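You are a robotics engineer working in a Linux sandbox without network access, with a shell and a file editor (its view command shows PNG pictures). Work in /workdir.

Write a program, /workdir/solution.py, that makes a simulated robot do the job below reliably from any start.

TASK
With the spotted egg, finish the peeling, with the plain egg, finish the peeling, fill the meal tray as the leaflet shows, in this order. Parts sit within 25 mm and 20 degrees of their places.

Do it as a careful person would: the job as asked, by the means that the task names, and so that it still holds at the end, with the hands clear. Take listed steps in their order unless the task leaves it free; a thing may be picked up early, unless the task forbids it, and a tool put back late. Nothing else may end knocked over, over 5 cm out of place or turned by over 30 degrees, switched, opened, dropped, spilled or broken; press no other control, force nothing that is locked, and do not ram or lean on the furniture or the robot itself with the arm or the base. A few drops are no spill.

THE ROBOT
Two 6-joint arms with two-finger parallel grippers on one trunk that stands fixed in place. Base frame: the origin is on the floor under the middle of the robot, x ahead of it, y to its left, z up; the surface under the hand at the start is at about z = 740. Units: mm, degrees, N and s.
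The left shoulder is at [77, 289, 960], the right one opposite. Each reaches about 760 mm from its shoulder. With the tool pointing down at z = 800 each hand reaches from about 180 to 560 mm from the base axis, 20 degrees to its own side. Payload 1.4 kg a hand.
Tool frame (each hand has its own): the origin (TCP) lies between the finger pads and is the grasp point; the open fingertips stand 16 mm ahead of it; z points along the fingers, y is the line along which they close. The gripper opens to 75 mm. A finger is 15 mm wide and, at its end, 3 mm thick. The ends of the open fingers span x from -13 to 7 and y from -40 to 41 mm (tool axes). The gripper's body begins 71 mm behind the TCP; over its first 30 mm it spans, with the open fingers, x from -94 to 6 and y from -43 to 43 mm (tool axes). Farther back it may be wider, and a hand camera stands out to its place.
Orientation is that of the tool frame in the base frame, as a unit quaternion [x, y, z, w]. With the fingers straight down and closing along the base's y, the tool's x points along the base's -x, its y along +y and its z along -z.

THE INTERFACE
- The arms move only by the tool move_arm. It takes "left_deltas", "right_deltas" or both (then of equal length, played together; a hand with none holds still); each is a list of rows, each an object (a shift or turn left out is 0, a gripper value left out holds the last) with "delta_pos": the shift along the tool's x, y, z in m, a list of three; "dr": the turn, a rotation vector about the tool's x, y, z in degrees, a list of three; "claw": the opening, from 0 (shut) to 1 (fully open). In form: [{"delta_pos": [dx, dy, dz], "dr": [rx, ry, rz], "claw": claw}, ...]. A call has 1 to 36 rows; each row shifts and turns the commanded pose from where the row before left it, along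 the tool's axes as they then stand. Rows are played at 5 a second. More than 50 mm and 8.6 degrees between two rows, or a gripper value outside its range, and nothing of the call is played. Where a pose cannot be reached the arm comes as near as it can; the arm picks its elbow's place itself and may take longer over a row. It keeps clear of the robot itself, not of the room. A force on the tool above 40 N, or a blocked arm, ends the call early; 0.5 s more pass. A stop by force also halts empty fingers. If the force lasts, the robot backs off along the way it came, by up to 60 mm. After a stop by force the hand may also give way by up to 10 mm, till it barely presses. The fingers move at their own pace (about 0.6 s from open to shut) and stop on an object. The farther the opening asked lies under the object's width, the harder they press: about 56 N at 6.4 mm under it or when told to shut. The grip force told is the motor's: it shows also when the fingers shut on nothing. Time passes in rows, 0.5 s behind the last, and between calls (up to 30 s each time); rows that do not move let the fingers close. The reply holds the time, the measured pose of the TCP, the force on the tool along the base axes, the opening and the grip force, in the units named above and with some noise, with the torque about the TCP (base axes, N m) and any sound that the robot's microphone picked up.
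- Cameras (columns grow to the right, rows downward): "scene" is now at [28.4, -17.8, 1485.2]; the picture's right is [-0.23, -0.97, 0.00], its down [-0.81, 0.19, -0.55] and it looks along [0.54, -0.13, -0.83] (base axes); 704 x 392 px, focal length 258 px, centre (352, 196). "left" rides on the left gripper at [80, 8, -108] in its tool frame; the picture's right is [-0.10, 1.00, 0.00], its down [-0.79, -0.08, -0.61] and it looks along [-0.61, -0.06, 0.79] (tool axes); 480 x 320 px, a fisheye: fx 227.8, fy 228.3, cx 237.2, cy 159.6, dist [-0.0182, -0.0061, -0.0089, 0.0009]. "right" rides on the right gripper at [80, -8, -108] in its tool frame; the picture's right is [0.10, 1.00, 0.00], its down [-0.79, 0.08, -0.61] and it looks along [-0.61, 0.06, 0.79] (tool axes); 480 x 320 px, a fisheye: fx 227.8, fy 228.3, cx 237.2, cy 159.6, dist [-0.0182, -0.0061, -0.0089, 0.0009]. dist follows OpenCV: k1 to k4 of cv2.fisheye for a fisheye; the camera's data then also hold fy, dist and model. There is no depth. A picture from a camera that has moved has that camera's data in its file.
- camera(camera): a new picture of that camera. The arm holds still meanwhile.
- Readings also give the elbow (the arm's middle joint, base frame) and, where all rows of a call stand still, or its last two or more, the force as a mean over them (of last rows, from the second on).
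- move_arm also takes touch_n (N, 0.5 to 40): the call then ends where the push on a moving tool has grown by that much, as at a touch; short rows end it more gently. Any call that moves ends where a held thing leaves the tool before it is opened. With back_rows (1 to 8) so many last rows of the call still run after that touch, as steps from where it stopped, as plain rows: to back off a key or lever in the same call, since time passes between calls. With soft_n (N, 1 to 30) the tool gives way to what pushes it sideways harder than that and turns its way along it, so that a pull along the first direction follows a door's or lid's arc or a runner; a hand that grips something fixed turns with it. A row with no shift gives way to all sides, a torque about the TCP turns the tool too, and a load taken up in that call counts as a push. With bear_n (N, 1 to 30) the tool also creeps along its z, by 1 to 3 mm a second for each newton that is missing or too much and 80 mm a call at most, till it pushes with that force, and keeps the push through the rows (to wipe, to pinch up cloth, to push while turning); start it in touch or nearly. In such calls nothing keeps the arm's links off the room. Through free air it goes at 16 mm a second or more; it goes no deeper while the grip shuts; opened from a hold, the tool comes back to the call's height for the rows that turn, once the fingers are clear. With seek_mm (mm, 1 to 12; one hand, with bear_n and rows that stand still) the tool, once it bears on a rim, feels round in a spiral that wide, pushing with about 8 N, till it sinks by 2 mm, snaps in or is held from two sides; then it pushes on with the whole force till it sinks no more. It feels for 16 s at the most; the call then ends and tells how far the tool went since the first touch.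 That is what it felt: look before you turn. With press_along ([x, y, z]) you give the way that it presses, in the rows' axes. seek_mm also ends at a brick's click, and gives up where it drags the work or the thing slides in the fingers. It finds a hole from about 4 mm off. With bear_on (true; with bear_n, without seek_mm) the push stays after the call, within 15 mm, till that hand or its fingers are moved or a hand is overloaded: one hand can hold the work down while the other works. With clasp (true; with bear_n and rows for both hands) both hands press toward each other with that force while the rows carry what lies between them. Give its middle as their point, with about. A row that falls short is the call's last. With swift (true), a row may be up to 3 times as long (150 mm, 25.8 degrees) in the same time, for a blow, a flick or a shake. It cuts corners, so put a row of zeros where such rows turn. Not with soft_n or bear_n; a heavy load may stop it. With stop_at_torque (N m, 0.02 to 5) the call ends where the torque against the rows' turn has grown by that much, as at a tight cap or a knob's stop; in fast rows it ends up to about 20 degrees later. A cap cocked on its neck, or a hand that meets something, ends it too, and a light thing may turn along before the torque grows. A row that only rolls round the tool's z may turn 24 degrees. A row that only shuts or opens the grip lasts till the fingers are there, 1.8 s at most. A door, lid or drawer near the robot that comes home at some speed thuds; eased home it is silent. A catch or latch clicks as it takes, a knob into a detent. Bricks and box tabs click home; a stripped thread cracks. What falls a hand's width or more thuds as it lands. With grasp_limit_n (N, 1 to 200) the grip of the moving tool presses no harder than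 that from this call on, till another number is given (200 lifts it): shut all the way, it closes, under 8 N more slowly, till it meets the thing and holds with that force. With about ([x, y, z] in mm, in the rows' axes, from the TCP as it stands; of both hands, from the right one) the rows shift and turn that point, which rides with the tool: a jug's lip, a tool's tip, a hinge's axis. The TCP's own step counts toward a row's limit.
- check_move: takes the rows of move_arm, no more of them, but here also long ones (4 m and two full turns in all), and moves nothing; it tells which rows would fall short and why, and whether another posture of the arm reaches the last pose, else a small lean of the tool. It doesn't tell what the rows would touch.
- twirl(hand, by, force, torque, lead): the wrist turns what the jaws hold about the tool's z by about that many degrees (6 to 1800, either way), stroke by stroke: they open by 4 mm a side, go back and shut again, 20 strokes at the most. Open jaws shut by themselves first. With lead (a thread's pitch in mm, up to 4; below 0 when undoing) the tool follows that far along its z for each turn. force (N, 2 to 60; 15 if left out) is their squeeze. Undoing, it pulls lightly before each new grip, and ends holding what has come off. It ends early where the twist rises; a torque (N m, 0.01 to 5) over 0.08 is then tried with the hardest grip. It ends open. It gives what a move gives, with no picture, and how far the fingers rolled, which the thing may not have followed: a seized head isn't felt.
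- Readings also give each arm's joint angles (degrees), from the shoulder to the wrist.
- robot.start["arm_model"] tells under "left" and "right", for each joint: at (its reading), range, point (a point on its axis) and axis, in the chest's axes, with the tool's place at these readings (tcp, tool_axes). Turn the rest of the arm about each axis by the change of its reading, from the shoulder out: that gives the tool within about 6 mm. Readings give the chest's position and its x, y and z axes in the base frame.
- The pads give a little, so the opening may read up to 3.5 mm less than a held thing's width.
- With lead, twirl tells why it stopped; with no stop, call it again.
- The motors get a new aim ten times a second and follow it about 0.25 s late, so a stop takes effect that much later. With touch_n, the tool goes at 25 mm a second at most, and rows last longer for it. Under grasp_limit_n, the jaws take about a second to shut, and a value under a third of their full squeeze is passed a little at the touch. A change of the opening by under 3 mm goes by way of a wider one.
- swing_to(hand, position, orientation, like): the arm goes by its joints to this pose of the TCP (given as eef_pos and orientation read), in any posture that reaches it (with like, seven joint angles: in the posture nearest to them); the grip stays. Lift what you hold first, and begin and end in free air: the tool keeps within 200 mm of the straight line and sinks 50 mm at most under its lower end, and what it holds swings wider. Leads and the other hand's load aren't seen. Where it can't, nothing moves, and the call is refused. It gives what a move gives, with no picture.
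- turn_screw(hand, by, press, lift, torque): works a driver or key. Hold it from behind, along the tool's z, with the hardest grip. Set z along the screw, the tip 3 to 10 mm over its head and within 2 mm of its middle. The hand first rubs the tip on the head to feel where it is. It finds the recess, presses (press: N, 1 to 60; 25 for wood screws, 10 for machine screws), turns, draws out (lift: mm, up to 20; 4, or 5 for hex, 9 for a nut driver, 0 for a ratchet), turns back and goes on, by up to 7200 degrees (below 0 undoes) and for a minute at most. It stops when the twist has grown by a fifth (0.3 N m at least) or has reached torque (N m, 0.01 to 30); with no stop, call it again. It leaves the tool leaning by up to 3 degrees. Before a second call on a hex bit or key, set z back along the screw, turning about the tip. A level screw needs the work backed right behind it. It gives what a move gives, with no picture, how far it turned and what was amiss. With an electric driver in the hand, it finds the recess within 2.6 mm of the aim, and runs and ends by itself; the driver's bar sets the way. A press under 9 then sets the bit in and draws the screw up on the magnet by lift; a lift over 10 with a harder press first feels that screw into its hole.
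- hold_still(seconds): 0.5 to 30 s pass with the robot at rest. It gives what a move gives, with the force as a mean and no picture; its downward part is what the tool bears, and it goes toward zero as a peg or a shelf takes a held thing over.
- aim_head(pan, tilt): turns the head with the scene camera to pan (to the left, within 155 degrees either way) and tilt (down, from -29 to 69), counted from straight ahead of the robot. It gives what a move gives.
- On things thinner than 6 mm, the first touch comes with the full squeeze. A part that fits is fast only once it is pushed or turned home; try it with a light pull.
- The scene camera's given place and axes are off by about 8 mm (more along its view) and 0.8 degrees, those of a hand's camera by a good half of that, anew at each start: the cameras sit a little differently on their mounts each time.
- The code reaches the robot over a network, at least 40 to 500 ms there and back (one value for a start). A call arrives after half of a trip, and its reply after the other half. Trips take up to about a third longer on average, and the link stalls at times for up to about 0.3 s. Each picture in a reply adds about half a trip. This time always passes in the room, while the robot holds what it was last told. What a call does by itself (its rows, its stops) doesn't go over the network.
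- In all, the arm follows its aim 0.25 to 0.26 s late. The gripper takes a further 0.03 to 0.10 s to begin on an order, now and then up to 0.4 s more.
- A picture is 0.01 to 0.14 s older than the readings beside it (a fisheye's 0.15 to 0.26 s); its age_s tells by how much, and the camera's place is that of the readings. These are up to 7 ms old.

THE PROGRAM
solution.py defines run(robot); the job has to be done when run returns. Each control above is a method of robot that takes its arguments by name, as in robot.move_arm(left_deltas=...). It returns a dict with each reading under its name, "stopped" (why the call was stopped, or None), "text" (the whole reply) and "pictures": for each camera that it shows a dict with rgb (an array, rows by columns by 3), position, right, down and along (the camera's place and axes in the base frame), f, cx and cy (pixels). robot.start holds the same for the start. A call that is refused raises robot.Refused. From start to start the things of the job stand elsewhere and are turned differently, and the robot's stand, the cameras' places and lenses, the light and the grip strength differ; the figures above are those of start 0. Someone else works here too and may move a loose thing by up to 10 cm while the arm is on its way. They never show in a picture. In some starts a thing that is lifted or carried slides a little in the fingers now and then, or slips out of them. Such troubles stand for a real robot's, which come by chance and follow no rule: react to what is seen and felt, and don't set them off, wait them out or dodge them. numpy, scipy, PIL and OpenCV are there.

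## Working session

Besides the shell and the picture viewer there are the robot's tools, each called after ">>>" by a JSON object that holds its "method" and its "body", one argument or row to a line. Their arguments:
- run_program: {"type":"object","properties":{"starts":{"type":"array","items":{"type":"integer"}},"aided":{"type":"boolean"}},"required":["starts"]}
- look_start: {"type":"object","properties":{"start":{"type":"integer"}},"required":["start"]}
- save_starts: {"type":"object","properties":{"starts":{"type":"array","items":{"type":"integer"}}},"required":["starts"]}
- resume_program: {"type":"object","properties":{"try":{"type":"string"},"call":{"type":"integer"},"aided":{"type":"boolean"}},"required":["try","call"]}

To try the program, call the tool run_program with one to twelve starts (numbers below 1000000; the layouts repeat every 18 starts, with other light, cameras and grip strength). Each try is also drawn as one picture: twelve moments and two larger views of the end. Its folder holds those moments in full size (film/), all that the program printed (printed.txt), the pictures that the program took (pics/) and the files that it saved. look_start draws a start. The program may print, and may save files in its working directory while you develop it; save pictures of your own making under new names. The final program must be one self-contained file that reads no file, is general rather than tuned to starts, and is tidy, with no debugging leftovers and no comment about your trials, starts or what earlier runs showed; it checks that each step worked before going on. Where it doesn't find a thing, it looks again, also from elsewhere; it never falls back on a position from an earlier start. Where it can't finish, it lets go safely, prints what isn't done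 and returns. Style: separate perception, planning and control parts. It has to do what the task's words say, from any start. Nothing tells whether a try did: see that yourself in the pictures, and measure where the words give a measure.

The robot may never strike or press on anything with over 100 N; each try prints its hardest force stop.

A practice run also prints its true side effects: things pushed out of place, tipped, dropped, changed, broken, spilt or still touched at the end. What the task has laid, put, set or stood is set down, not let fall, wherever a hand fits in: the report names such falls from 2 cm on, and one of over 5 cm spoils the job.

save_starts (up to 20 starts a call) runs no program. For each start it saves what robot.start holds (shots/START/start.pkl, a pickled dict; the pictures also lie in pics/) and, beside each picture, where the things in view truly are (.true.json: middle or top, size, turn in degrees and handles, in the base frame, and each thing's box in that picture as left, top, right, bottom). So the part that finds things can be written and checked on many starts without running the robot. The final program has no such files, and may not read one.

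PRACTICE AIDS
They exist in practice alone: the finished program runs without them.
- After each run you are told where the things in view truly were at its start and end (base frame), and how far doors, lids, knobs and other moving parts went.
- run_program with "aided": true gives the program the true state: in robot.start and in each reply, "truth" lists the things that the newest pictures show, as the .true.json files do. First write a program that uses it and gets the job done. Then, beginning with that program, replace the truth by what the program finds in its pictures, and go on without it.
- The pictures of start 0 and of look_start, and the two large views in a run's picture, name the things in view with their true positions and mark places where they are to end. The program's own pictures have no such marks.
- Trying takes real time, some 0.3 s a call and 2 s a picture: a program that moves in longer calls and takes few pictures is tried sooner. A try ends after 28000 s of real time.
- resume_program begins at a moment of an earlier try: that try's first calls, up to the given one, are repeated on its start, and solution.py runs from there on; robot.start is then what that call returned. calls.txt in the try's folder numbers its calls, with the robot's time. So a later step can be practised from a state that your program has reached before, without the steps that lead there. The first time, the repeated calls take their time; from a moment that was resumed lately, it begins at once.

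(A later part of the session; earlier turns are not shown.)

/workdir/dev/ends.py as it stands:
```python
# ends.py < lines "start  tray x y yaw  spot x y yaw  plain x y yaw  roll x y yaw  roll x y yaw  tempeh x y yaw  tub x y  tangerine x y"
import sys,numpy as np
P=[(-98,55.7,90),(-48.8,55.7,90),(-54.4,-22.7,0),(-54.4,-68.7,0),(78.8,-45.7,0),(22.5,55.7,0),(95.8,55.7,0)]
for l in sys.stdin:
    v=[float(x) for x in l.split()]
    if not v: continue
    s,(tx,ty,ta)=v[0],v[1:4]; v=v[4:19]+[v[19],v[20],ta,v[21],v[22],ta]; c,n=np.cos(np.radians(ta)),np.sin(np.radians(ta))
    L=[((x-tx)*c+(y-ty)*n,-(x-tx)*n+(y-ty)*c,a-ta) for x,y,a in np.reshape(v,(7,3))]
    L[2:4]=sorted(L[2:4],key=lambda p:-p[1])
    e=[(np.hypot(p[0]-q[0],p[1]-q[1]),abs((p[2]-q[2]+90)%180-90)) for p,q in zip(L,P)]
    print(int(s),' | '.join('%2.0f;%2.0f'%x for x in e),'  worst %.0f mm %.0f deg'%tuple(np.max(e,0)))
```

```bash
cd /workdir && awk 'length>130' src/*.py; diff -r src tmp/src_059; cat build.sh; ls runs | tail -20
```

```text
diff -r src/d_control.py tmp/src_059/d_control.py
37,41d36
< class Gone(Setback):
<     """A search of the whole table has not shown a lost thing."""
<     tries_used = 9
< 
< 
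diff -r src/e_job.py tmp/src_059/e_job.py
121c121
<         """Look for a lost thing where it last was, then wherever a wide view shows one like it; False if in vain."""
---
>         """Look for a lost thing where it last was, then wherever a wide view shows one like it."""
125c125
<             return True
---
>             return
132c132
<                 return True
---
>                 return
139d138
<         return False
297,298c296
<             if not self.seek(self.setback.thing):
<                 raise Gone(f'the {self.setback.thing.name} is nowhere to be seen')
---
>             self.seek(self.setback.thing)
#!/bin/sh
# build.sh [extra files]: the parts in src/ joined into solution.py
cd /workdir && python - "$@" <<'PY'
import glob,sys
parts=[open(f).read().strip('\n') for f in sorted(glob.glob('src/[a-e]_*.py'))+sys.argv[1:]]
s='\n\n\n'.join(parts)+'\n'; compile(s,'solution.py','exec'); open('solution.py','w').write(s); print(len(s.split('\n')),'lines')
PY
059_start256
059_start257
059_start258
059_start259
059_start260
059_start261
059_start262
059_start263
059_start264
059_start265
060_start266
060_start267
060_start268
060_start269
060_start270
060_start271
061_start0
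061_start14
061_start3
061_start4
```

```bash
cd /workdir && cat src/e_job.py | sed -n 1,420p
```

```text
# ======================================================================
# The job
# ======================================================================

HEAD_AIMS = ((-5, 56), (-25, 50), (15, 50), (-5, 66))
LAST_LOOK = 28.0            # height above a grasp from which the hand aims for the last time
CARRY_HEIGHT = 44.0
RUB_FORCE, EGG_FORCE, FIRM_FORCE, SCOUR_FORCE, FAR_FORCE = 2, 8, 15, 20, 30
SCOUR_DEPTHS = (19, 25)     # how far the command lies below the floor for a first and a second try
DRAW_DEPTH, SCOOP_DEPTH = 20, 30
REMOTE = 705.0              # from this distance on, a thing that escapes the fingers may end out of reach
SHELL_AREA = 450.0          # the least that shows of a loose piece, in mm²
SHELL_THICKNESS = 1.7       # what a piece adds to the opening once it is loose under a pad
RAGGED = 0.65               # an egg's outline is rounder than this unless a piece is pinched with it


class Job:
    def __init__(self, robot):
        self.robot = robot
        self.table = Table()
        self.arms = [Arm(robot, hand) for hand in SIDE]
        self.active = self.arms[0]      # the arm that moved last
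        self.held = None                # the thing in its hand
        self.hold = None                # the pose of that thing in the tool's frame
        self.held_width = 0.0
        self.setback = None             # the setback that is still to be recovered from
        self.shown = []                 # the things that the last look showed
        self.drawn = []                 # the vessels that have been drawn nearer
        self.returned = []              # an egg for each time that shell came along with it

    # ------------------------------------------------------------ moving about

    def travel(self, arm, goal, opening=FULL_OPENING):
        """Take an arm over the things to a pose, with the other arm out of the way."""
        for other in self.arms:
            if other is not arm:
                self.park(other)
        self.fly(arm, goal, opening)

    def fly(self, arm, goal, opening=FULL_OPENING):
        self.active = arm
        if self.held is None:
            arm.fly(plan_path(self.table, arm, goal, opening), 0, opening)
        else:
            arm.fly(plan_path(self.table, arm, goal, arm.opening, self.held), 4)
            self.track(arm)

    def is_parked(self, arm):
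        return norm(at(arm.pose) - at(parking(arm.hand))) < 40

    def park(self, *arms):
        for arm in arms:
            if not self.is_parked(arm):
                self.fly(arm, parking(arm.hand))

    def track(self, arm):
        """Let the held thing's pose follow the hand."""
        if self.held is not None:
            self.held.pose = arm.pose @ self.hold

    def is_holding(self, arm):
        return self.held is not None and arm.opening > self.held_width - 14

    # ------------------------------------------------------------ looking

    def wide_views(self):
        """Views of the whole table: the scene camera's with several aims, then those of the hands."""
        for pan, tilt in HEAD_AIMS:
            self.park(*self.arms)
            self.robot.aim_head(pan=pan, tilt=tilt)
            picture = self.robot.camera(camera='scene')['pictures']['scene']
            yield View(picture, camera_pose(picture))
        for arm in self.arms:
            for tool in lookouts(arm.hand):
                self.travel(arm, tool)
                yield arm.look()

    def find_all(self):
        """Look over the table, from one place after another, until everything has been seen."""
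        table = self.table
        for view in self.wide_views():
            survey(view, table, [thing for thing in table.everything if thing.pose is None])
            if table.things == table.everything:
                return

    def look(self, arm, *wanted):
        """Look with a hand's camera, and correct the arm and the things near it. The wanted things must show."""
        view, tool = arm.look(), arm.pose
        if self.held is not None:
            if not self.is_holding(arm):
                raise Setback(f'the {self.held.name} has slipped out')
            self.track(arm)
            pose = fit_held(view, self.held, tool)
            if pose is not None:
                self.held.pose, self.hold = pose, inverse(tool) @ pose
            hide_food(view, self.held)
        self.shown, error = inspect(view, self.table, tool, (4, 2) if arm.gaugings else (8, 3), wanted, self.held)
        arm.correct(error, any(thing.kind in HOLLOWS for thing in self.shown))
        self.track(arm)
        for thing in wanted:
            if thing not in self.shown:
                raise Lost(thing)
        return view.moved(arm.pose @ inverse(tool))

    def overlook(self, thing, *more, plan=viewpoint):
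        """A view from above that shows a thing, and maybe more."""
        require(thing, *more)
        move = cheapest(self.arms, partial(plan, self.table, thing))
        if move is None:
            raise Stuck(thing)
        self.travel(move.arm, move.place)
        return self.look(move.arm, thing, *more)

    def examine(self, *things):
        """Like overlook, from other sides if need be; None if no view shows the things."""
        views = []
        return views[0] if self.persist(lambda: views.append(self.overlook(*things)), lambda: views, 4) else None

    def seek(self, thing):
        """Look for a lost thing where it last was, then wherever a wide view shows one like it; False if in vain."""
        last, ruled_out = thing.pose, []
        with suppress(Setback):
            self.overlook(thing)
            return True
        for view in self.wide_views():
            if not survey(view, self.table, [thing], ruled_out):
                continue
            with suppress(Lost):
                if thing.pose is not last:
                    self.overlook(thing)
                return True
            ruled_out.append(at(thing.pose))
            if last is None:
                thing.pose = None
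            else:
                note_pose(self.table, thing, last)
                last = thing.pose
        return False

    # ------------------------------------------------------------ gripping

    def approach(self, thing, move, plan, above=raised, opening=FULL_OPENING):
        """Bring the hand over a thing, and return the move as `plan(arm, bound)` renews it after each look."""
        arm = move.arm
        for looks in range(6):
            self.travel(arm, above(move.grasp.tool), opening)
            self.look(arm, thing)
            move = plan(arm, np.inf)
            if move is None:
                raise Setback(f'no way to get at the {thing.name}')
            if is_close(arm.pose, above(move.grasp.tool), looks):
                return move
        raise Setback(f'the hand did not come to rest over the {thing.name}')

    def reach_for(self, thing, move, plan):
        """Bring the open fingers just above a thing, and aim them for the last time."""
        move = self.approach(thing, move, plan)
        grasp, before = move.grasp, thing.pose
        move.arm.come_over(grasp.tool, LAST_LOOK, raised, grasp.width + 2 * grasp.gap)
        self.look(move.arm, thing)
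        if norm(at(thing.pose) - at(before)) > 12:
            raise Setback(f'the {thing.name} has moved')
        grasp.tool = shift(at(thing.pose) - at(before)) @ grasp.tool
        return move

    def pick_up(self, thing, grasps_of, places_for, force):
        """Take a thing with a grasp that suits one of the places that `places_for(arm, fine)` gives;
        returns the move, or None if no arm has one."""
        def plan(arm, bound):
            return plan_move(self.table, arm, thing, grasps_of(thing), places_for(arm, False), bound)

        move = cheapest(self.arms, plan)
        if move is None:
            return None
        move = self.reach_for(thing, move, plan)
        arm, grasp = move.arm, move.grasp
        arm.come_down(grasp.tool)
        if is_scoop(grasp.tool):
            arm.scoop(grasp.tool, SCOOP_DEPTH, grasp.width + 4)
        else:
            arm.settle(grasp.tool, 2.0)
        arm.grip(force)
        if not -9 < arm.opening - grasp.width < 7:
            raise Missed(thing)
        self.held, self.held_width, thing.fallen = thing, arm.opening, False
        self.hold = gripped(thing, grasp.tool if is_scoop(grasp.tool) else arm.pose)
        self.lift(arm)
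        return move

    def lift(self, arm):
        """Lift the held thing to the height at which it is carried."""
        self.track(arm)
        position = at(self.held.pose)
        arm.rise(max(0, self.table.at_rest(self.held.kind, position)[2] + CARRY_HEIGHT - position[2]))
        self.track(arm)

    def placing(self, arm, places_for):
        """The tool's pose for the best of the places that the held thing can be brought to."""
        grasp = Grasps(arm.pose[None], np.array([arm.opening + 1]), np.array([RELEASE_GAP]), np.zeros(1))
        move = best_place(self.table, arm, self.held, grasp, places_for(arm, True))
        if move is None:
            raise Setback(f'no room to set the {self.held.name} down')
        return move.place

    def carry(self, arm, place, places_for, *vessel):
        """Carry the held thing over a place, renewing that after each look; returns the place."""
        for looks in range(5):
            self.travel(arm, lifted(place, CARRY_HEIGHT))
            self.look(arm, *vessel)
            place = self.placing(arm, places_for)
            if is_close(arm.pose, lifted(place, CARRY_HEIGHT), looks):
                break
        return place

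    def lay_down(self, arm, place, places_for, *vessel):
        """Set the held thing down at the best of the places, and see where it has come to rest."""
        thing = self.held
        place = self.carry(arm, place, places_for, *vessel)
        arm.come_over(place, LAST_LOOK, lifted)
        arm.take_up_slack()
        arm.go(lifted(place, -2), 9)
        self.let_go(arm, release_opening(self.table, thing, arm.pose, arm.opening + 1.5))
        self.look(arm, thing)

    def let_go(self, arm, opening, pressed=False):
        """Open the fingers as far as there is room, lift the hand if it is among the things, and open it fully.
        A hand that may be `pressed` on something goes straight up first, so as not to drag it along.
        Fingers that can't open then have lifted a vessel from inside, and set it down again."""
        self.track(arm)
        if self.held is not None:
            note_pose(self.table, self.held, self.held.pose)
            self.held = None
        for egg in self.table.eggs:
            egg.certainty = 0.0
        low, width = arm.pose, arm.opening
        arm.release(opening)
        if at(low)[2] < TABLE_Z + 75:
            if pressed:
                arm.rise(15)
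            arm.go(raised(arm.pose, HOVER + 5), 15)
        arm.set_fingers(FULL_OPENING, 2)
        if arm.opening < FULL_OPENING - 3:
            arm.go(low, 6)
            arm.set_fingers(width + 1.5)
            raise Setback('the fingers were wedged')

    def transfer(self, thing, grasps_of, places_for, *vessel, force=FIRM_FORCE):
        """Move a thing to one of the places; False if no arm can."""
        dish = self.table.dish
        among_shell = thing.peeled and dish.covers(at(thing.pose))
        move = self.pick_up(thing, grasps_of, places_for, EGG_FORCE if thing.kind is EGG else force)
        if move is None:
            return False
        if among_shell and not dish.covers(at(move.place)) and self.returned.count(thing) < 3:
            self.check_for_shell(move.arm)
        self.lay_down(move.arm, move.place, places_for, *vessel)
        return True

    def draw_nearer(self, thing):
        """Draw a thing a little nearer with the shut fingers, laid on top of a food or dipped into a vessel;
        False if no arm can. No vessel is drawn twice."""
        is_vessel = thing.kind in HOLLOWS
        plan = partial(plan_tug if is_vessel else plan_draw, self.table, thing)
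        move = None if thing in self.drawn else cheapest(self.arms, plan)
        if move is None:
            return False
        move = self.approach(thing, move, plan, lifted, 0.0)
        self.drawn += [thing] * is_vessel
        move.arm.draw(move.grasp.tool, move.place, 0 if is_vessel else DRAW_DEPTH)
        self.look(move.arm, thing)
        return True

    # ------------------------------------------------------------ setbacks

    def set_aside(self, arm):
        """Set the held thing down at the nearest free place."""
        self.lift(arm)
        self.look(arm)
        places = spare_places(self.table, self.held)
        self.lay_down(arm, self.placing(arm, lambda arm, fine: places), lambda arm, fine: places)

    def recover(self):
        """After a setback: set down what is held, lift the hand clear, and find what was lost."""
        arm, thing, tray = self.active, self.held, self.table.tray
        arm.shunned.append(arm.pose)
        arm.wait_for_fingers()
        if self.is_holding(arm):
            self.set_aside(arm)
        else:
            if thing is not None:
                thing.fallen = tray.pose is not None and tray.covers(at(arm.pose), 80)
            self.let_go(arm, arm.opening + 10, pressed=True)
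            if thing is not None:
                self.look(arm, thing)
        if isinstance(self.setback, Lost):
            if not self.seek(self.setback.thing):
                raise Gone(f'the {self.setback.thing.name} is nowhere to be seen')
            for food in self.table.contents(self.setback.thing):
                if food not in self.shown:
                    self.seek(food)
        self.setback = None

    def persist(self, step, done, tries):
        """Repeat a step until it is done, with a recovery after each setback."""
        for arm in self.arms:
            arm.shunned = []
        while tries > 0:
            try:
                if self.setback is not None:
                    self.recover()
                if not done():
                    step()
                if done():
                    return True
                tries -= 1
            except Setback as setback:
                print('Setback:', setback)
                self.setback = setback
                tries -= setback.tries_used
        return False

    # ------------------------------------------------------------ peeling

    def scour_egg(self, egg, piece, work):
        """Take an egg up and rub a piece of its shell off on the floor of the dish, until that is seen to lie there."""
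        table = self.table

        def scouring(arm, fine):
            return scouring_places(table, arm, egg, piece)

        move = self.pick_up(egg, side_grasps, scouring, SCOUR_FORCE)
        if move is None:
            return self.turn_egg(egg)
        arm = move.arm
        spot = self.carry(arm, move.place, scouring, table.dish) @ self.hold
        hover, before = arm.pose, litter_at(table, at(spot)[None], 36)

        def came_off():
            return litter_at(table, at(spot)[None], 36) > before + SHELL_AREA

        for depth in SCOUR_DEPTHS:
            place = spot @ inverse(self.hold)
            arm.come_over(place, LAST_LOOK, lifted)
            arm.scour(place, depth, SCOUR_SWAY + 5)
            work[piece] -= 0.3 if piece == UNDERSIDE else 0.2
            arm.go(hover, 12)
            self.look(arm)
            if came_off():
                work[piece] = 0
                break
        self.put_back(arm)
        if came_off():
            work[piece] = 0

    def put_back(self, arm):
        """Lay the held egg at a clean place in the dish."""
        def resting(arm, fine):
            return resting_places(self.table, arm, self.held)

        self.lay_down(arm, self.placing(arm, resting), resting, self.table.dish)

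    def check_for_shell(self, arm):
        """Look at the held egg against the bare table, and put it back if a loose piece has come along."""
        egg = self.held
        self.travel(arm, showing_pose(self.table, arm, egg))
        if raggedness(arm.look(), egg) > RAGGED:
            self.returned.append(egg)
            self.put_back(arm)
            raise Setback(f'a piece of shell came along with the {egg.name}')

    def turn_egg(self, egg):
        """Lay an egg that can't be worked on where it is at a better place in the dish."""
        if not (self.transfer(egg, grasps_for, lambda arm, fine: resting_places(self.table, arm, egg), self.table.dish)
                or self.bring_nearer(egg)):
            raise Stuck(egg)

    def rub_flanks(self, egg, work):
        """Slide the lightly shut fingers down an egg's flanks, until both pieces are felt to come loose and part them."""
        def plan(arm, bound):
            return plan_rub(self.table, arm, egg, bound)

        move = cheapest(self.arms, plan) if self.table.dish.covers(at(egg.pose)) else None
        if move is None:
            return self.turn_egg(egg)
        move = self.reach_for(egg, move, plan)
        arm, top = move.arm, raised(move.grasp.tool, RUB_TO - RUB_FROM - 1)
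        arm.come_down(top)
        for _ in range(3):
            arm.settle(top, 2.0)
            arm.grip(RUB_FORCE)
            if not -6 < arm.opening - move.grasp.width < 7:
                raise Missed(egg)
            parted = arm.opening + 1.6 * SHELL_THICKNESS
            work[FLANKS] -= arm.stroke_down(RUB_TO - RUB_FROM, lambda: arm.opening > parted) / 25
            if arm.opening > parted:
                work[FLANKS] = 0
            if work[FLANKS] <= 0:
                break
            arm.set_fingers(arm.opening + 8)
            arm.go(top, 8)
        self.let_go(arm, release_opening(self.table, egg, arm.pose, arm.opening + 1.5))
        self.look(arm, egg)

    def peel(self, egg):
        """Take the shell off an egg. A piece is done with once it was seen or felt to come loose,
        or has been rubbed several times as far as a piece needs."""
        work = dict.fromkeys((UNDERSIDE, CAP, FLANKS), 1.0)

        def step():
            require(self.table.dish, egg)
            piece = next(piece for piece in work if work[piece] > 0)
            if piece == FLANKS:
                self.rub_flanks(egg, work)
            else:
                self.scour_egg(egg, piece, work)

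        egg.peeled = self.persist(step, lambda: max(work.values()) <= 0, 24)
        return egg.peeled
```

```bash
cd /workdir && sed -n 420,800p src/e_job.py
```

```text
    # ------------------------------------------------------------ filling the tray

    def bring_nearer(self, thing):
        """Carry a thing that is hard to get at to a handier spot, or draw it there; False if no arm can."""
        if thing not in self.shown:
            self.overlook(thing)
            return True
        distance, wall = distance_out(thing), wall_before(self.table, thing)
        if distance > REMOTE and wall is None and self.draw_nearer(thing) and distance_out(thing) < distance - 4:
            return True
        nearer, force = nearer_places(self.table, thing), FAR_FORCE if thing.kind.period else FIRM_FORCE
        return (self.transfer(thing, partial(far_grasps, self.table), lambda arm, fine: nearer, force=force)
                or wall is not None and self.draw_nearer(wall) or self.draw_nearer(thing))

    def stand_up(self, tub):
        """Turn a tub that has tipped over back toward standing, at a free place."""
        places = spare_places(self.table, tub)
        if not (self.transfer(tub, grasps_for, lambda arm, fine: places) or self.bring_nearer(tub)):
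            raise Stuck(tub)

    def make_room(self, food):
        """Set the other egg or roll down anew if it lies in the tray, but well off its place."""
        table = self.table
        for twin in table.contents(table.tray):
            if twin.kind is food.kind and twin is not food and not is_served(table, twin, 9, 9):
                self.transfer(twin, grasps_for, partial(meal_places, table, twin), table.tray)

    def serve(self, food):
        """Take a food to its place, by way of other spots if no arm can do it in one move.
        An egg is lifted out of its loose shell by its ends, or by its flanks if that brought a piece along.
        What has fallen into its place is set down anew, if the fingers find room for that."""
        table, relayed = self.table, False

        def is_done():
            return is_served(table, food, 17, 15) and not food.fallen

        def step():
            nonlocal relayed
            require(table.tray, food)
            match_rolls(table)
            if is_tipped(food.kind, food.pose):
                return self.stand_up(food)
            in_shell = food.peeled and table.dish.covers(at(food.pose)) and not relayed
            grasps_of = (end_grasps, side_grasps)[self.returned.count(food) % 2] if in_shell else grasps_for
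            if is_done() or self.transfer(food, grasps_of, partial(meal_places, table, food), table.tray):
                return
            if is_served(table, food, 17, 15):
                food.fallen = False
                return
            relay = relay_places(table, self.arms, food, meal_place(table, food))
            if relay is None:
                self.make_room(food)
                raise Stuck(table.tray)
            if self.transfer(food, grasps_of, lambda arm, fine: relay):
                relayed = True
            elif in_shell:
                self.turn_egg(food)
            elif not self.bring_nearer(food):
                raise Stuck(food)

        self.persist(step, is_done, 20)

    def confirm(self, food):
        """Whether a food lies well within the bounds of its place, by a look from above and, in doubt, from a second side."""
        table = self.table

        def step():
            self.overlook(food, table.tray, plan=top_view if food.kind is EGG else viewpoint)
            self.active.shunned.append(self.active.pose)

        if is_served(table, food, 60, 90):
            self.persist(step, lambda: food in self.shown and is_served(table, food, 15, 12), 2)
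        return is_served(table, food, 19, 15)

    def fill_tray(self):
        table = self.table
        view = self.examine(table.tray)
        if view is None:
            return
        table.tray.pose = tray_direction(view, table.tray.pose)
        nearer_roll_first(table)
        astray = table.foods
        for _ in range(3):
            for food in astray:
                self.serve(food)
            self.shown = []
            astray = [food for food in table.foods if not self.confirm(food)]
            if not astray:
                return

    # ------------------------------------------------------------ from start to end

    def work(self):
        table = self.table
        self.persist(self.find_all, lambda: table.things == table.everything, 1)
        self.examine(table.dish, *table.eggs)
        if all(self.peel(egg) for egg in table.eggs):
            self.fill_tray()

    def withdraw(self):
        """Leave both hands empty and clear of the table."""
        def clear():
            return self.held is None and all(map(self.is_parked, self.arms))

        def lower_and_open():
            arm = self.active
            if self.held is not None:
                self.track(arm)
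                arm.go(shift(self.table.at_rest(self.held.kind, at(self.held.pose)) - at(self.held.pose)) @ arm.pose, 6)
            self.let_go(arm, arm.opening + 10)

        for _ in range(3):
            if self.persist(lambda: self.park(*self.arms), clear, 3):
                return
            self.setback = None
            self.persist(lower_and_open, lambda: self.held is None, 1)

    def report(self):
        undone = [f'the {egg.name} is not peeled' for egg in self.table.eggs if not egg.peeled]
        undone += [f'the {food.name} is not in its place' for food in self.table.foods if not is_served(self.table, food, 25, 20)]
        print('Not done: ' + '; '.join(undone) + '.' if undone else 'Both eggs are peeled and the tray is filled.')


def run(robot):
    job = Job(robot)
    try:
        job.work()
    except Exception as error:
        print('The work was broken off:', repr(error))
    job.withdraw()
    job.report()
```

```bash
cd /workdir && ./build.sh && rm -rf tmp/src_062 && cp -r src tmp/src_062 && cp solution.py tmp/solution_062.py && python -m pyflakes solution.py 2>&1 | head
```

```text
2783 lines
python3.13: No module named pyflakes
```

>>> {"method": "run_program", "body": {
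  "starts": [272,273,274,275,276,277]
}}

```text
start 272: the program ran to its end; ended at 754 s after 478 calls; force stops 0; side effects: none; picture: runs/062_start272/film.png
truly, at the start (base frame, mm): spotted egg middle [540.0, 320.0, 765.0], turned -16.0 degrees; plain egg middle [535.0, 238.0, 765.0], turned 9.0 degrees; steel meal tray middle [553.0, -19.0, 753.0], turned 176.0 degrees; rice cake roll middle [648.0, -252.0, 762.0], turned 73.0 degrees; rice cake roll middle [499.0, -442.0, 758.0], turned 176.0 degrees; fried tempeh middle [357.0, -196.0, 749.0], turned 144.0 degrees; chilli sauce tub middle [749.0, -306.0, 754.0], turned 28.0 degrees; tangerine middle [457.0, -255.0, 767.0], turned -90.0 degrees; green peeling dish middle [540.0, 280.0, 755.0], turned -90.0 degrees; serving platter middle [565.0, -275.0, 747.0], turned -90.0 degrees
truly, at the end (base frame, mm): spotted egg middle [656.0, -81.0, 766.0], turned -90.0 degrees; plain egg middle [605.0, -88.0, 766.0], turned -101.0 degrees; steel meal tray middle [554.0, -20.0, 753.0], turned 176.0 degrees; rice cake roll middle [604.0, 52.0, 762.0], turned -3.0 degrees; rice cake roll middle [607.0, 1.0, 762.0], turned 176.0 degrees; fried tempeh middle [475.0, 33.0, 753.0], turned 176.0 degrees; chilli sauce tub middle [522.0, -71.0, 758.0], turned 24.0 degrees; tangerine middle [452.0, -70.0, 767.0], turned -125.0 degrees; green peeling dish middle [540.0, 280.0, 755.0], turned -90.0 degrees; serving platter middle [565.0, -275.0, 747.0], turned -90.0 degrees
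Setback: the tub is not where it was expected
Both eggs are peeled and the tray is filled.

start 273: the program ran to its end; ended at 1092 s after 649 calls; force stops 0; side effects: none; picture: runs/062_start273/film.png
truly, at the start (base frame, mm): spotted egg middle [540.0, 320.0, 765.0], turned -16.0 degrees; plain egg middle [535.0, 238.0, 765.0], turned 9.0 degrees; steel meal tray middle [446.0, -9.0, 753.0], turned -171.0 degrees; rice cake roll middle [674.0, -292.0, 762.0], turned -92.0 degrees; rice cake roll middle [574.0, -303.0, 762.0], turned -102.0 degrees; fried tempeh middle [366.0, -244.0, 749.0], turned 131.0 degrees; chilli sauce tub middle [499.0, -360.0, 758.0], turned -86.0 degrees; tangerine middle [461.0, -266.0, 767.0], turned -92.0 degrees; green peeling dish middle [540.0, 280.0, 755.0], turned -90.0 degrees; serving platter middle [569.0, -289.0, 747.0], turned -92.0 degrees
truly, at the end (base frame, mm): spotted egg middle [559.0, -50.0, 765.0], turned -74.0 degrees; plain egg middle [508.0, -59.0, 765.0], turned -81.0 degrees; steel meal tray middle [447.0, -11.0, 753.0], turned -171.0 degrees; rice cake roll middle [485.0, 66.0, 762.0], turned 9.0 degrees; rice cake roll middle [497.0, 23.0, 762.0], turned -170.0 degrees; fried tempeh middle [360.0, 22.0, 753.0], turned -170.0 degrees; chilli sauce tub middle [434.0, -68.0, 758.0], turned -149.0 degrees; tangerine middle [358.0, -81.0, 767.0], turned -51.0 degrees; green peeling dish middle [543.0, 279.0, 755.0], turned -90.0 degrees; serving platter middle [569.0, -289.0, 747.0], turned -92.0 degrees
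Setback: no room to set the spotted egg down
Both eggs are peeled and the tray is filled.

start 274: the program ran to its end; ended at 733 s after 497 calls; force stops 0; side effects: none; picture: runs/062_start274/film.png
truly, at the start (base frame, mm): spotted egg middle [540.0, 320.0, 765.0], turned -16.0 degrees; plain egg middle [535.0, 238.0, 765.0], turned 9.0 degrees; steel meal tray middle [570.0, -22.0, 753.0], turned 7.0 degrees; rice cake roll middle [670.0, -275.0, 762.0], turned -90.0 degrees; rice cake roll middle [344.0, -167.0, 758.0], turned 56.0 degrees; fried tempeh middle [530.0, -235.0, 753.0], turned -85.0 degrees; chilli sauce tub middle [585.0, -407.0, 754.0], turned 100.0 degrees; tangerine middle [457.0, -255.0, 767.0], turned -90.0 degrees; green peeling dish middle [540.0, 280.0, 755.0], turned -90.0 degrees; serving platter middle [565.0, -275.0, 747.0], turned -90.0 degrees
truly, at the end (base frame, mm): spotted egg middle [463.0, 24.0, 765.0], turned 96.0 degrees; plain egg middle [517.0, 29.0, 766.0], turned 99.0 degrees; steel meal tray middle [570.0, -21.0, 753.0], turned 7.0 degrees; rice cake roll middle [523.0, -91.0, 762.0], turned -172.0 degrees; rice cake roll middle [516.0, -50.0, 762.0], turned 7.0 degrees; fried tempeh middle [649.0, -57.0, 753.0], turned -172.0 degrees; chilli sauce tub middle [585.0, 41.0, 758.0], turned 106.0 degrees; tangerine middle [654.0, 54.0, 767.0], turned -86.0 degrees; green peeling dish middle [543.0, 276.0, 755.0], turned -89.0 degrees; serving platter middle [565.0, -275.0, 747.0], turned -90.0 degrees
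Setback: the tub is not where it was expected
Both eggs are peeled and the tray is filled.

start 275: the program ran to its end; ended at 771 s after 466 calls; force stops 0; side effects: none; picture: runs/062_start275/film.png
truly, at the start (base frame, mm): spotted egg middle [540.0, 320.0, 765.0], turned -16.0 degrees; plain egg middle [535.0, 238.0, 765.0], turned 9.0 degrees; steel meal tray middle [398.0, 7.0, 753.0], turned -82.0 degrees; rice cake roll middle [670.0, -275.0, 762.0], turned -90.0 degrees; rice cake roll middle [602.0, -275.0, 762.0], turned -90.0 degrees; fried tempeh middle [377.0, -289.0, 749.0], turned -62.0 degrees; chilli sauce tub middle [512.0, -445.0, 754.0], turned 12.0 degrees; tangerine middle [457.0, -255.0, 767.0], turned -90.0 degrees; green peeling dish middle [540.0, 280.0, 755.0], turned -90.0 degrees; serving platter middle [565.0, -275.0, 747.0], turned -90.0 degrees
truly, at the end (base frame, mm): spotted egg middle [355.0, 85.0, 765.0], turned 8.0 degrees; plain egg middle [362.0, 42.0, 765.0], turned 10.0 degrees; steel meal tray middle [317.0, -23.0, 753.0], turned -79.0 degrees; rice cake roll middle [242.0, 11.0, 762.0], turned 101.0 degrees; rice cake roll middle [283.0, 27.0, 762.0], turned -77.0 degrees; fried tempeh middle [288.0, -112.0, 753.0], turned 101.0 degrees; chilli sauce tub middle [379.0, -33.0, 758.0], turned 39.0 degrees; tangerine middle [392.0, -110.0, 767.0], turned 41.0 degrees; green peeling dish middle [545.0, 276.0, 755.0], turned -89.0 degrees
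Both eggs are peeled and the tray is filled.

start 276: the program ran to its end; ended at 837 s after 462 calls; force stops 0; side effects: none; picture: runs/062_start276/film.png
truly, at the start (base frame, mm): spotted egg middle [540.0, 370.0, 765.0], turned -16.0 degrees; plain egg middle [535.0, 288.0, 765.0], turned 9.0 degrees; steel meal tray middle [546.0, 57.0, 753.0], turned 16.0 degrees; rice cake roll middle [697.0, -243.0, 762.0], turned 86.0 degrees; rice cake roll middle [323.0, -267.0, 758.0], turned 111.0 degrees; fried tempeh middle [541.0, -186.0, 753.0], turned -86.0 degrees; chilli sauce tub middle [585.0, -304.0, 758.0], turned 37.0 degrees; tangerine middle [467.0, -205.0, 767.0], turned -91.0 degrees; green peeling dish middle [540.0, 330.0, 755.0], turned -90.0 degrees; serving platter middle [575.0, -227.0, 747.0], turned -91.0 degrees
truly, at the end (base frame, mm): spotted egg middle [434.0, 80.0, 765.0], turned 105.0 degrees; plain egg middle [489.0, 98.0, 765.0], turned 105.0 degrees; steel meal tray middle [546.0, 56.0, 753.0], turned 16.0 degrees; rice cake roll middle [511.0, -20.0, 762.0], turned 16.0 degrees; rice cake roll middle [493.0, 22.0, 762.0], turned -164.0 degrees; fried tempeh middle [629.0, 30.0, 753.0], turned -163.0 degrees; chilli sauce tub middle [546.0, 114.0, 758.0], turned 142.0 degrees; tangerine middle [626.0, 138.0, 767.0], turned -75.0 degrees; green peeling dish middle [538.0, 331.0, 755.0], turned -89.0 degrees
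Both eggs are peeled and the tray is filled.

start 277: the program ran to its end; ended at 743 s after 492 calls; force stops 0; side effects: none; picture: runs/062_start277/film.png
truly, at the start (base frame, mm): spotted egg middle [540.0, 270.0, 765.0], turned -16.0 degrees; plain egg middle [535.0, 188.0, 765.0], turned 9.0 degrees; steel meal tray middle [410.0, -65.0, 753.0], turned 175.0 degrees; rice cake roll middle [676.0, -34.0, 758.0], turned -66.0 degrees; rice cake roll middle [310.0, -277.0, 758.0], turned 102.0 degrees; fried tempeh middle [535.0, -330.0, 753.0], turned 98.0 degrees; chilli sauce tub middle [649.0, -165.0, 754.0], turned 160.0 degrees; tangerine middle [457.0, -305.0, 767.0], turned -90.0 degrees; serving platter middle [565.0, -325.0, 747.0], turned -90.0 degrees; green peeling dish middle [540.0, 230.0, 755.0], turned -90.0 degrees
truly, at the end (base frame, mm): spotted egg middle [511.0, -138.0, 765.0], turned -89.0 degrees; plain egg middle [449.0, -129.0, 765.0], turned -87.0 degrees; steel meal tray middle [410.0, -65.0, 753.0], turned 175.0 degrees; rice cake roll middle [467.0, -7.0, 762.0], turned -5.0 degrees; rice cake roll middle [469.0, -49.0, 762.0], turned -2.0 degrees; fried tempeh middle [335.0, -12.0, 753.0], turned -6.0 degrees; chilli sauce tub middle [381.0, -118.0, 758.0], turned 140.0 degrees; tangerine middle [307.0, -112.0, 767.0], turned -105.0 degrees; serving platter middle [565.0, -325.0, 747.0], turned -90.0 degrees; green peeling dish middle [541.0, 230.0, 755.0], turned -90.0 degrees
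Both eggs are peeled and the tray is filled.
```

```bash
cd /workdir && python dev/ends.py <<EOF
272 554 -20 176 656 -81 -90 605 -88 -101 604 52 -3 607 1 176 475 33 176 522 -71 452 -70
273 447 -11 -171 559 -50 -74 508 -59 -81 485 66 9 497 23 -170 360 22 -170 434 -68 358 -81
274 570 -21 7 463 24 96 517 29 99 523 -91 -172 516 -50 7 649 -57 -172 585 41 654 54
275 317 -23 -79 355 85 8 362 42 10 242 11 101 283 27 -77 288 -112 101 379 -33 392 -110
276 546 56 16 434 80 105 489 98 105 511 -20 16 493 22 -164 629 30 -163 546 114 626 138
277 410 -65 175 511 -138 -89 449 -129 -87 467 -7 -5 469 -49 -2 335 -12 -6 381 -118 307 -112
EOF
python dev/endpics.py dish 3 runs/062_start27*; ls runs/062_start275; cat dev/endpics.py | head -30
```

```text
272  8; 4 | 11; 7 |  4; 0 | 12; 1 |  4; 0 |  6; 0 |  3; 0   worst 12 mm 7 deg
273  7; 7 |  4; 0 |  3; 1 |  5; 0 |  2; 1 |  2; 0 |  3; 0   worst 7 mm 7 deg
274  3; 1 |  2; 2 |  3; 0 |  5; 1 |  5; 1 |  4; 0 |  9; 0   worst 9 mm 2 deg
275  2; 3 |  6; 1 |  2; 2 |  7; 0 |  3; 0 |  3; 0 |  4; 0   worst 7 mm 3 deg
276  4; 1 |  6; 1 |  8; 0 |  5; 0 |  7; 1 |  7; 0 |  4; 0   worst 8 mm 1 deg
277 12; 6 |  6; 8 |  3; 3 |  7; 0 |  1; 1 |  2; 0 |  3; 0   worst 12 mm 8 deg
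calls.txt
film
film.png
pics
printed.txt
solution.py
# endpics.py dish|all cols runs...: enlarged crops of the last film frame
import sys,glob,cv2,numpy as np
ims=[]; what=sys.argv[1]; cols=int(sys.argv[2])
for run in sys.argv[3:]:
    im=cv2.imread(sorted(glob.glob(f'/workdir/runs/{run}/film/*.png'))[-1]); f=im.astype(int)
    g=((f[...,1]>f[...,2]+22)&(f[...,1]>f[...,0]+8)&(f[...,0]>f[...,2]-5)).astype(np.uint8); g=cv2.morphologyEx(g,cv2.MORPH_CLOSE,np.ones((9,9)))
    n,l,st,c=cv2.connectedComponentsWithStats(g); k=1+st[1:,4].argmax(); x,y=c[k].astype(int)
    im=cv2.copyMakeBorder(im,100,100,100,100,0); x+=100; y+=100
    cr=cv2.resize(im[y-36:y+36,x-44:x+44],None,fx=4.8,fy=4.8,interpolation=cv2.INTER_CUBIC) if what=='dish' else cv2.resize(im[y-55:y+85,x-50:x+270],None,fx=2,fy=2,interpolation=cv2.INTER_CUBIC)
    cv2.putText(cr,run,(3,14),0,.5,(255,255,255),1); ims.append(cr)
while len(ims)%cols: ims.append(0*ims[0])
cv2.imwrite('/workdir/tmp/a.png',np.vstack([np.hstack(ims[i:i+cols]) for i in range(0,len(ims),cols)]))Traceback (most recent call last):
  File "/workdir/dev/endpics.py", line 5, in <module>
    im=cv2.imread(sorted(glob.glob(f'/workdir/runs/{run}/film/*.png'))[-1]); f=im.astype(int)
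                  ~~~~~~~~~~~~~~~~~~~~~~~~~~~~~~~~~~~~~~~~~~~~~~~~~~~~^^^^
IndexError: list index out of range
```

View /workdir/runs/062_start275/film.png

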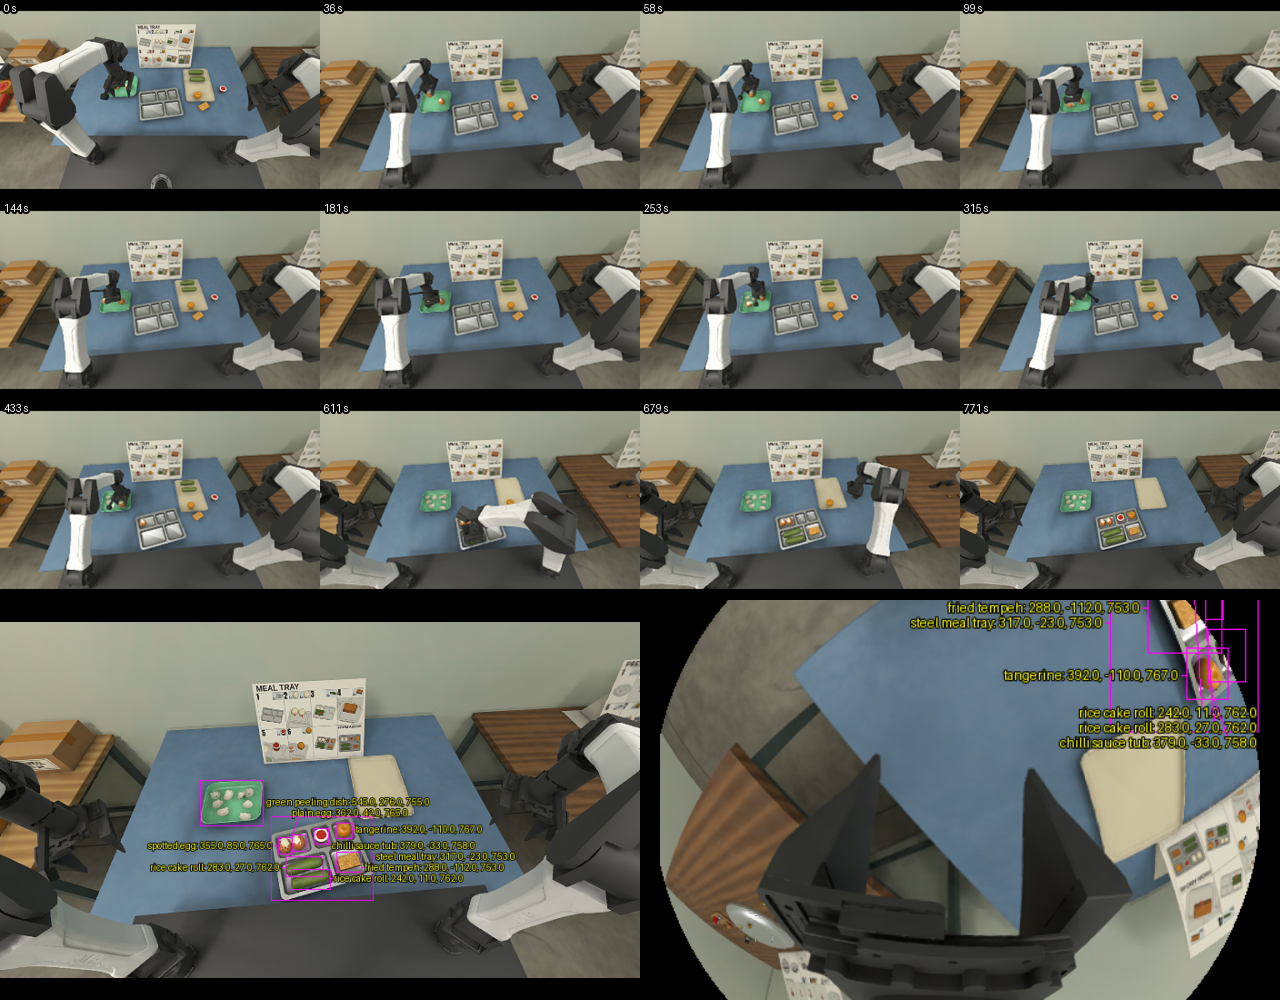

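```bash
cd /workdir && python dev/endpics.py dish 3 $(cd runs; ls -d 062_start27*)
```

```text
(no output)
```

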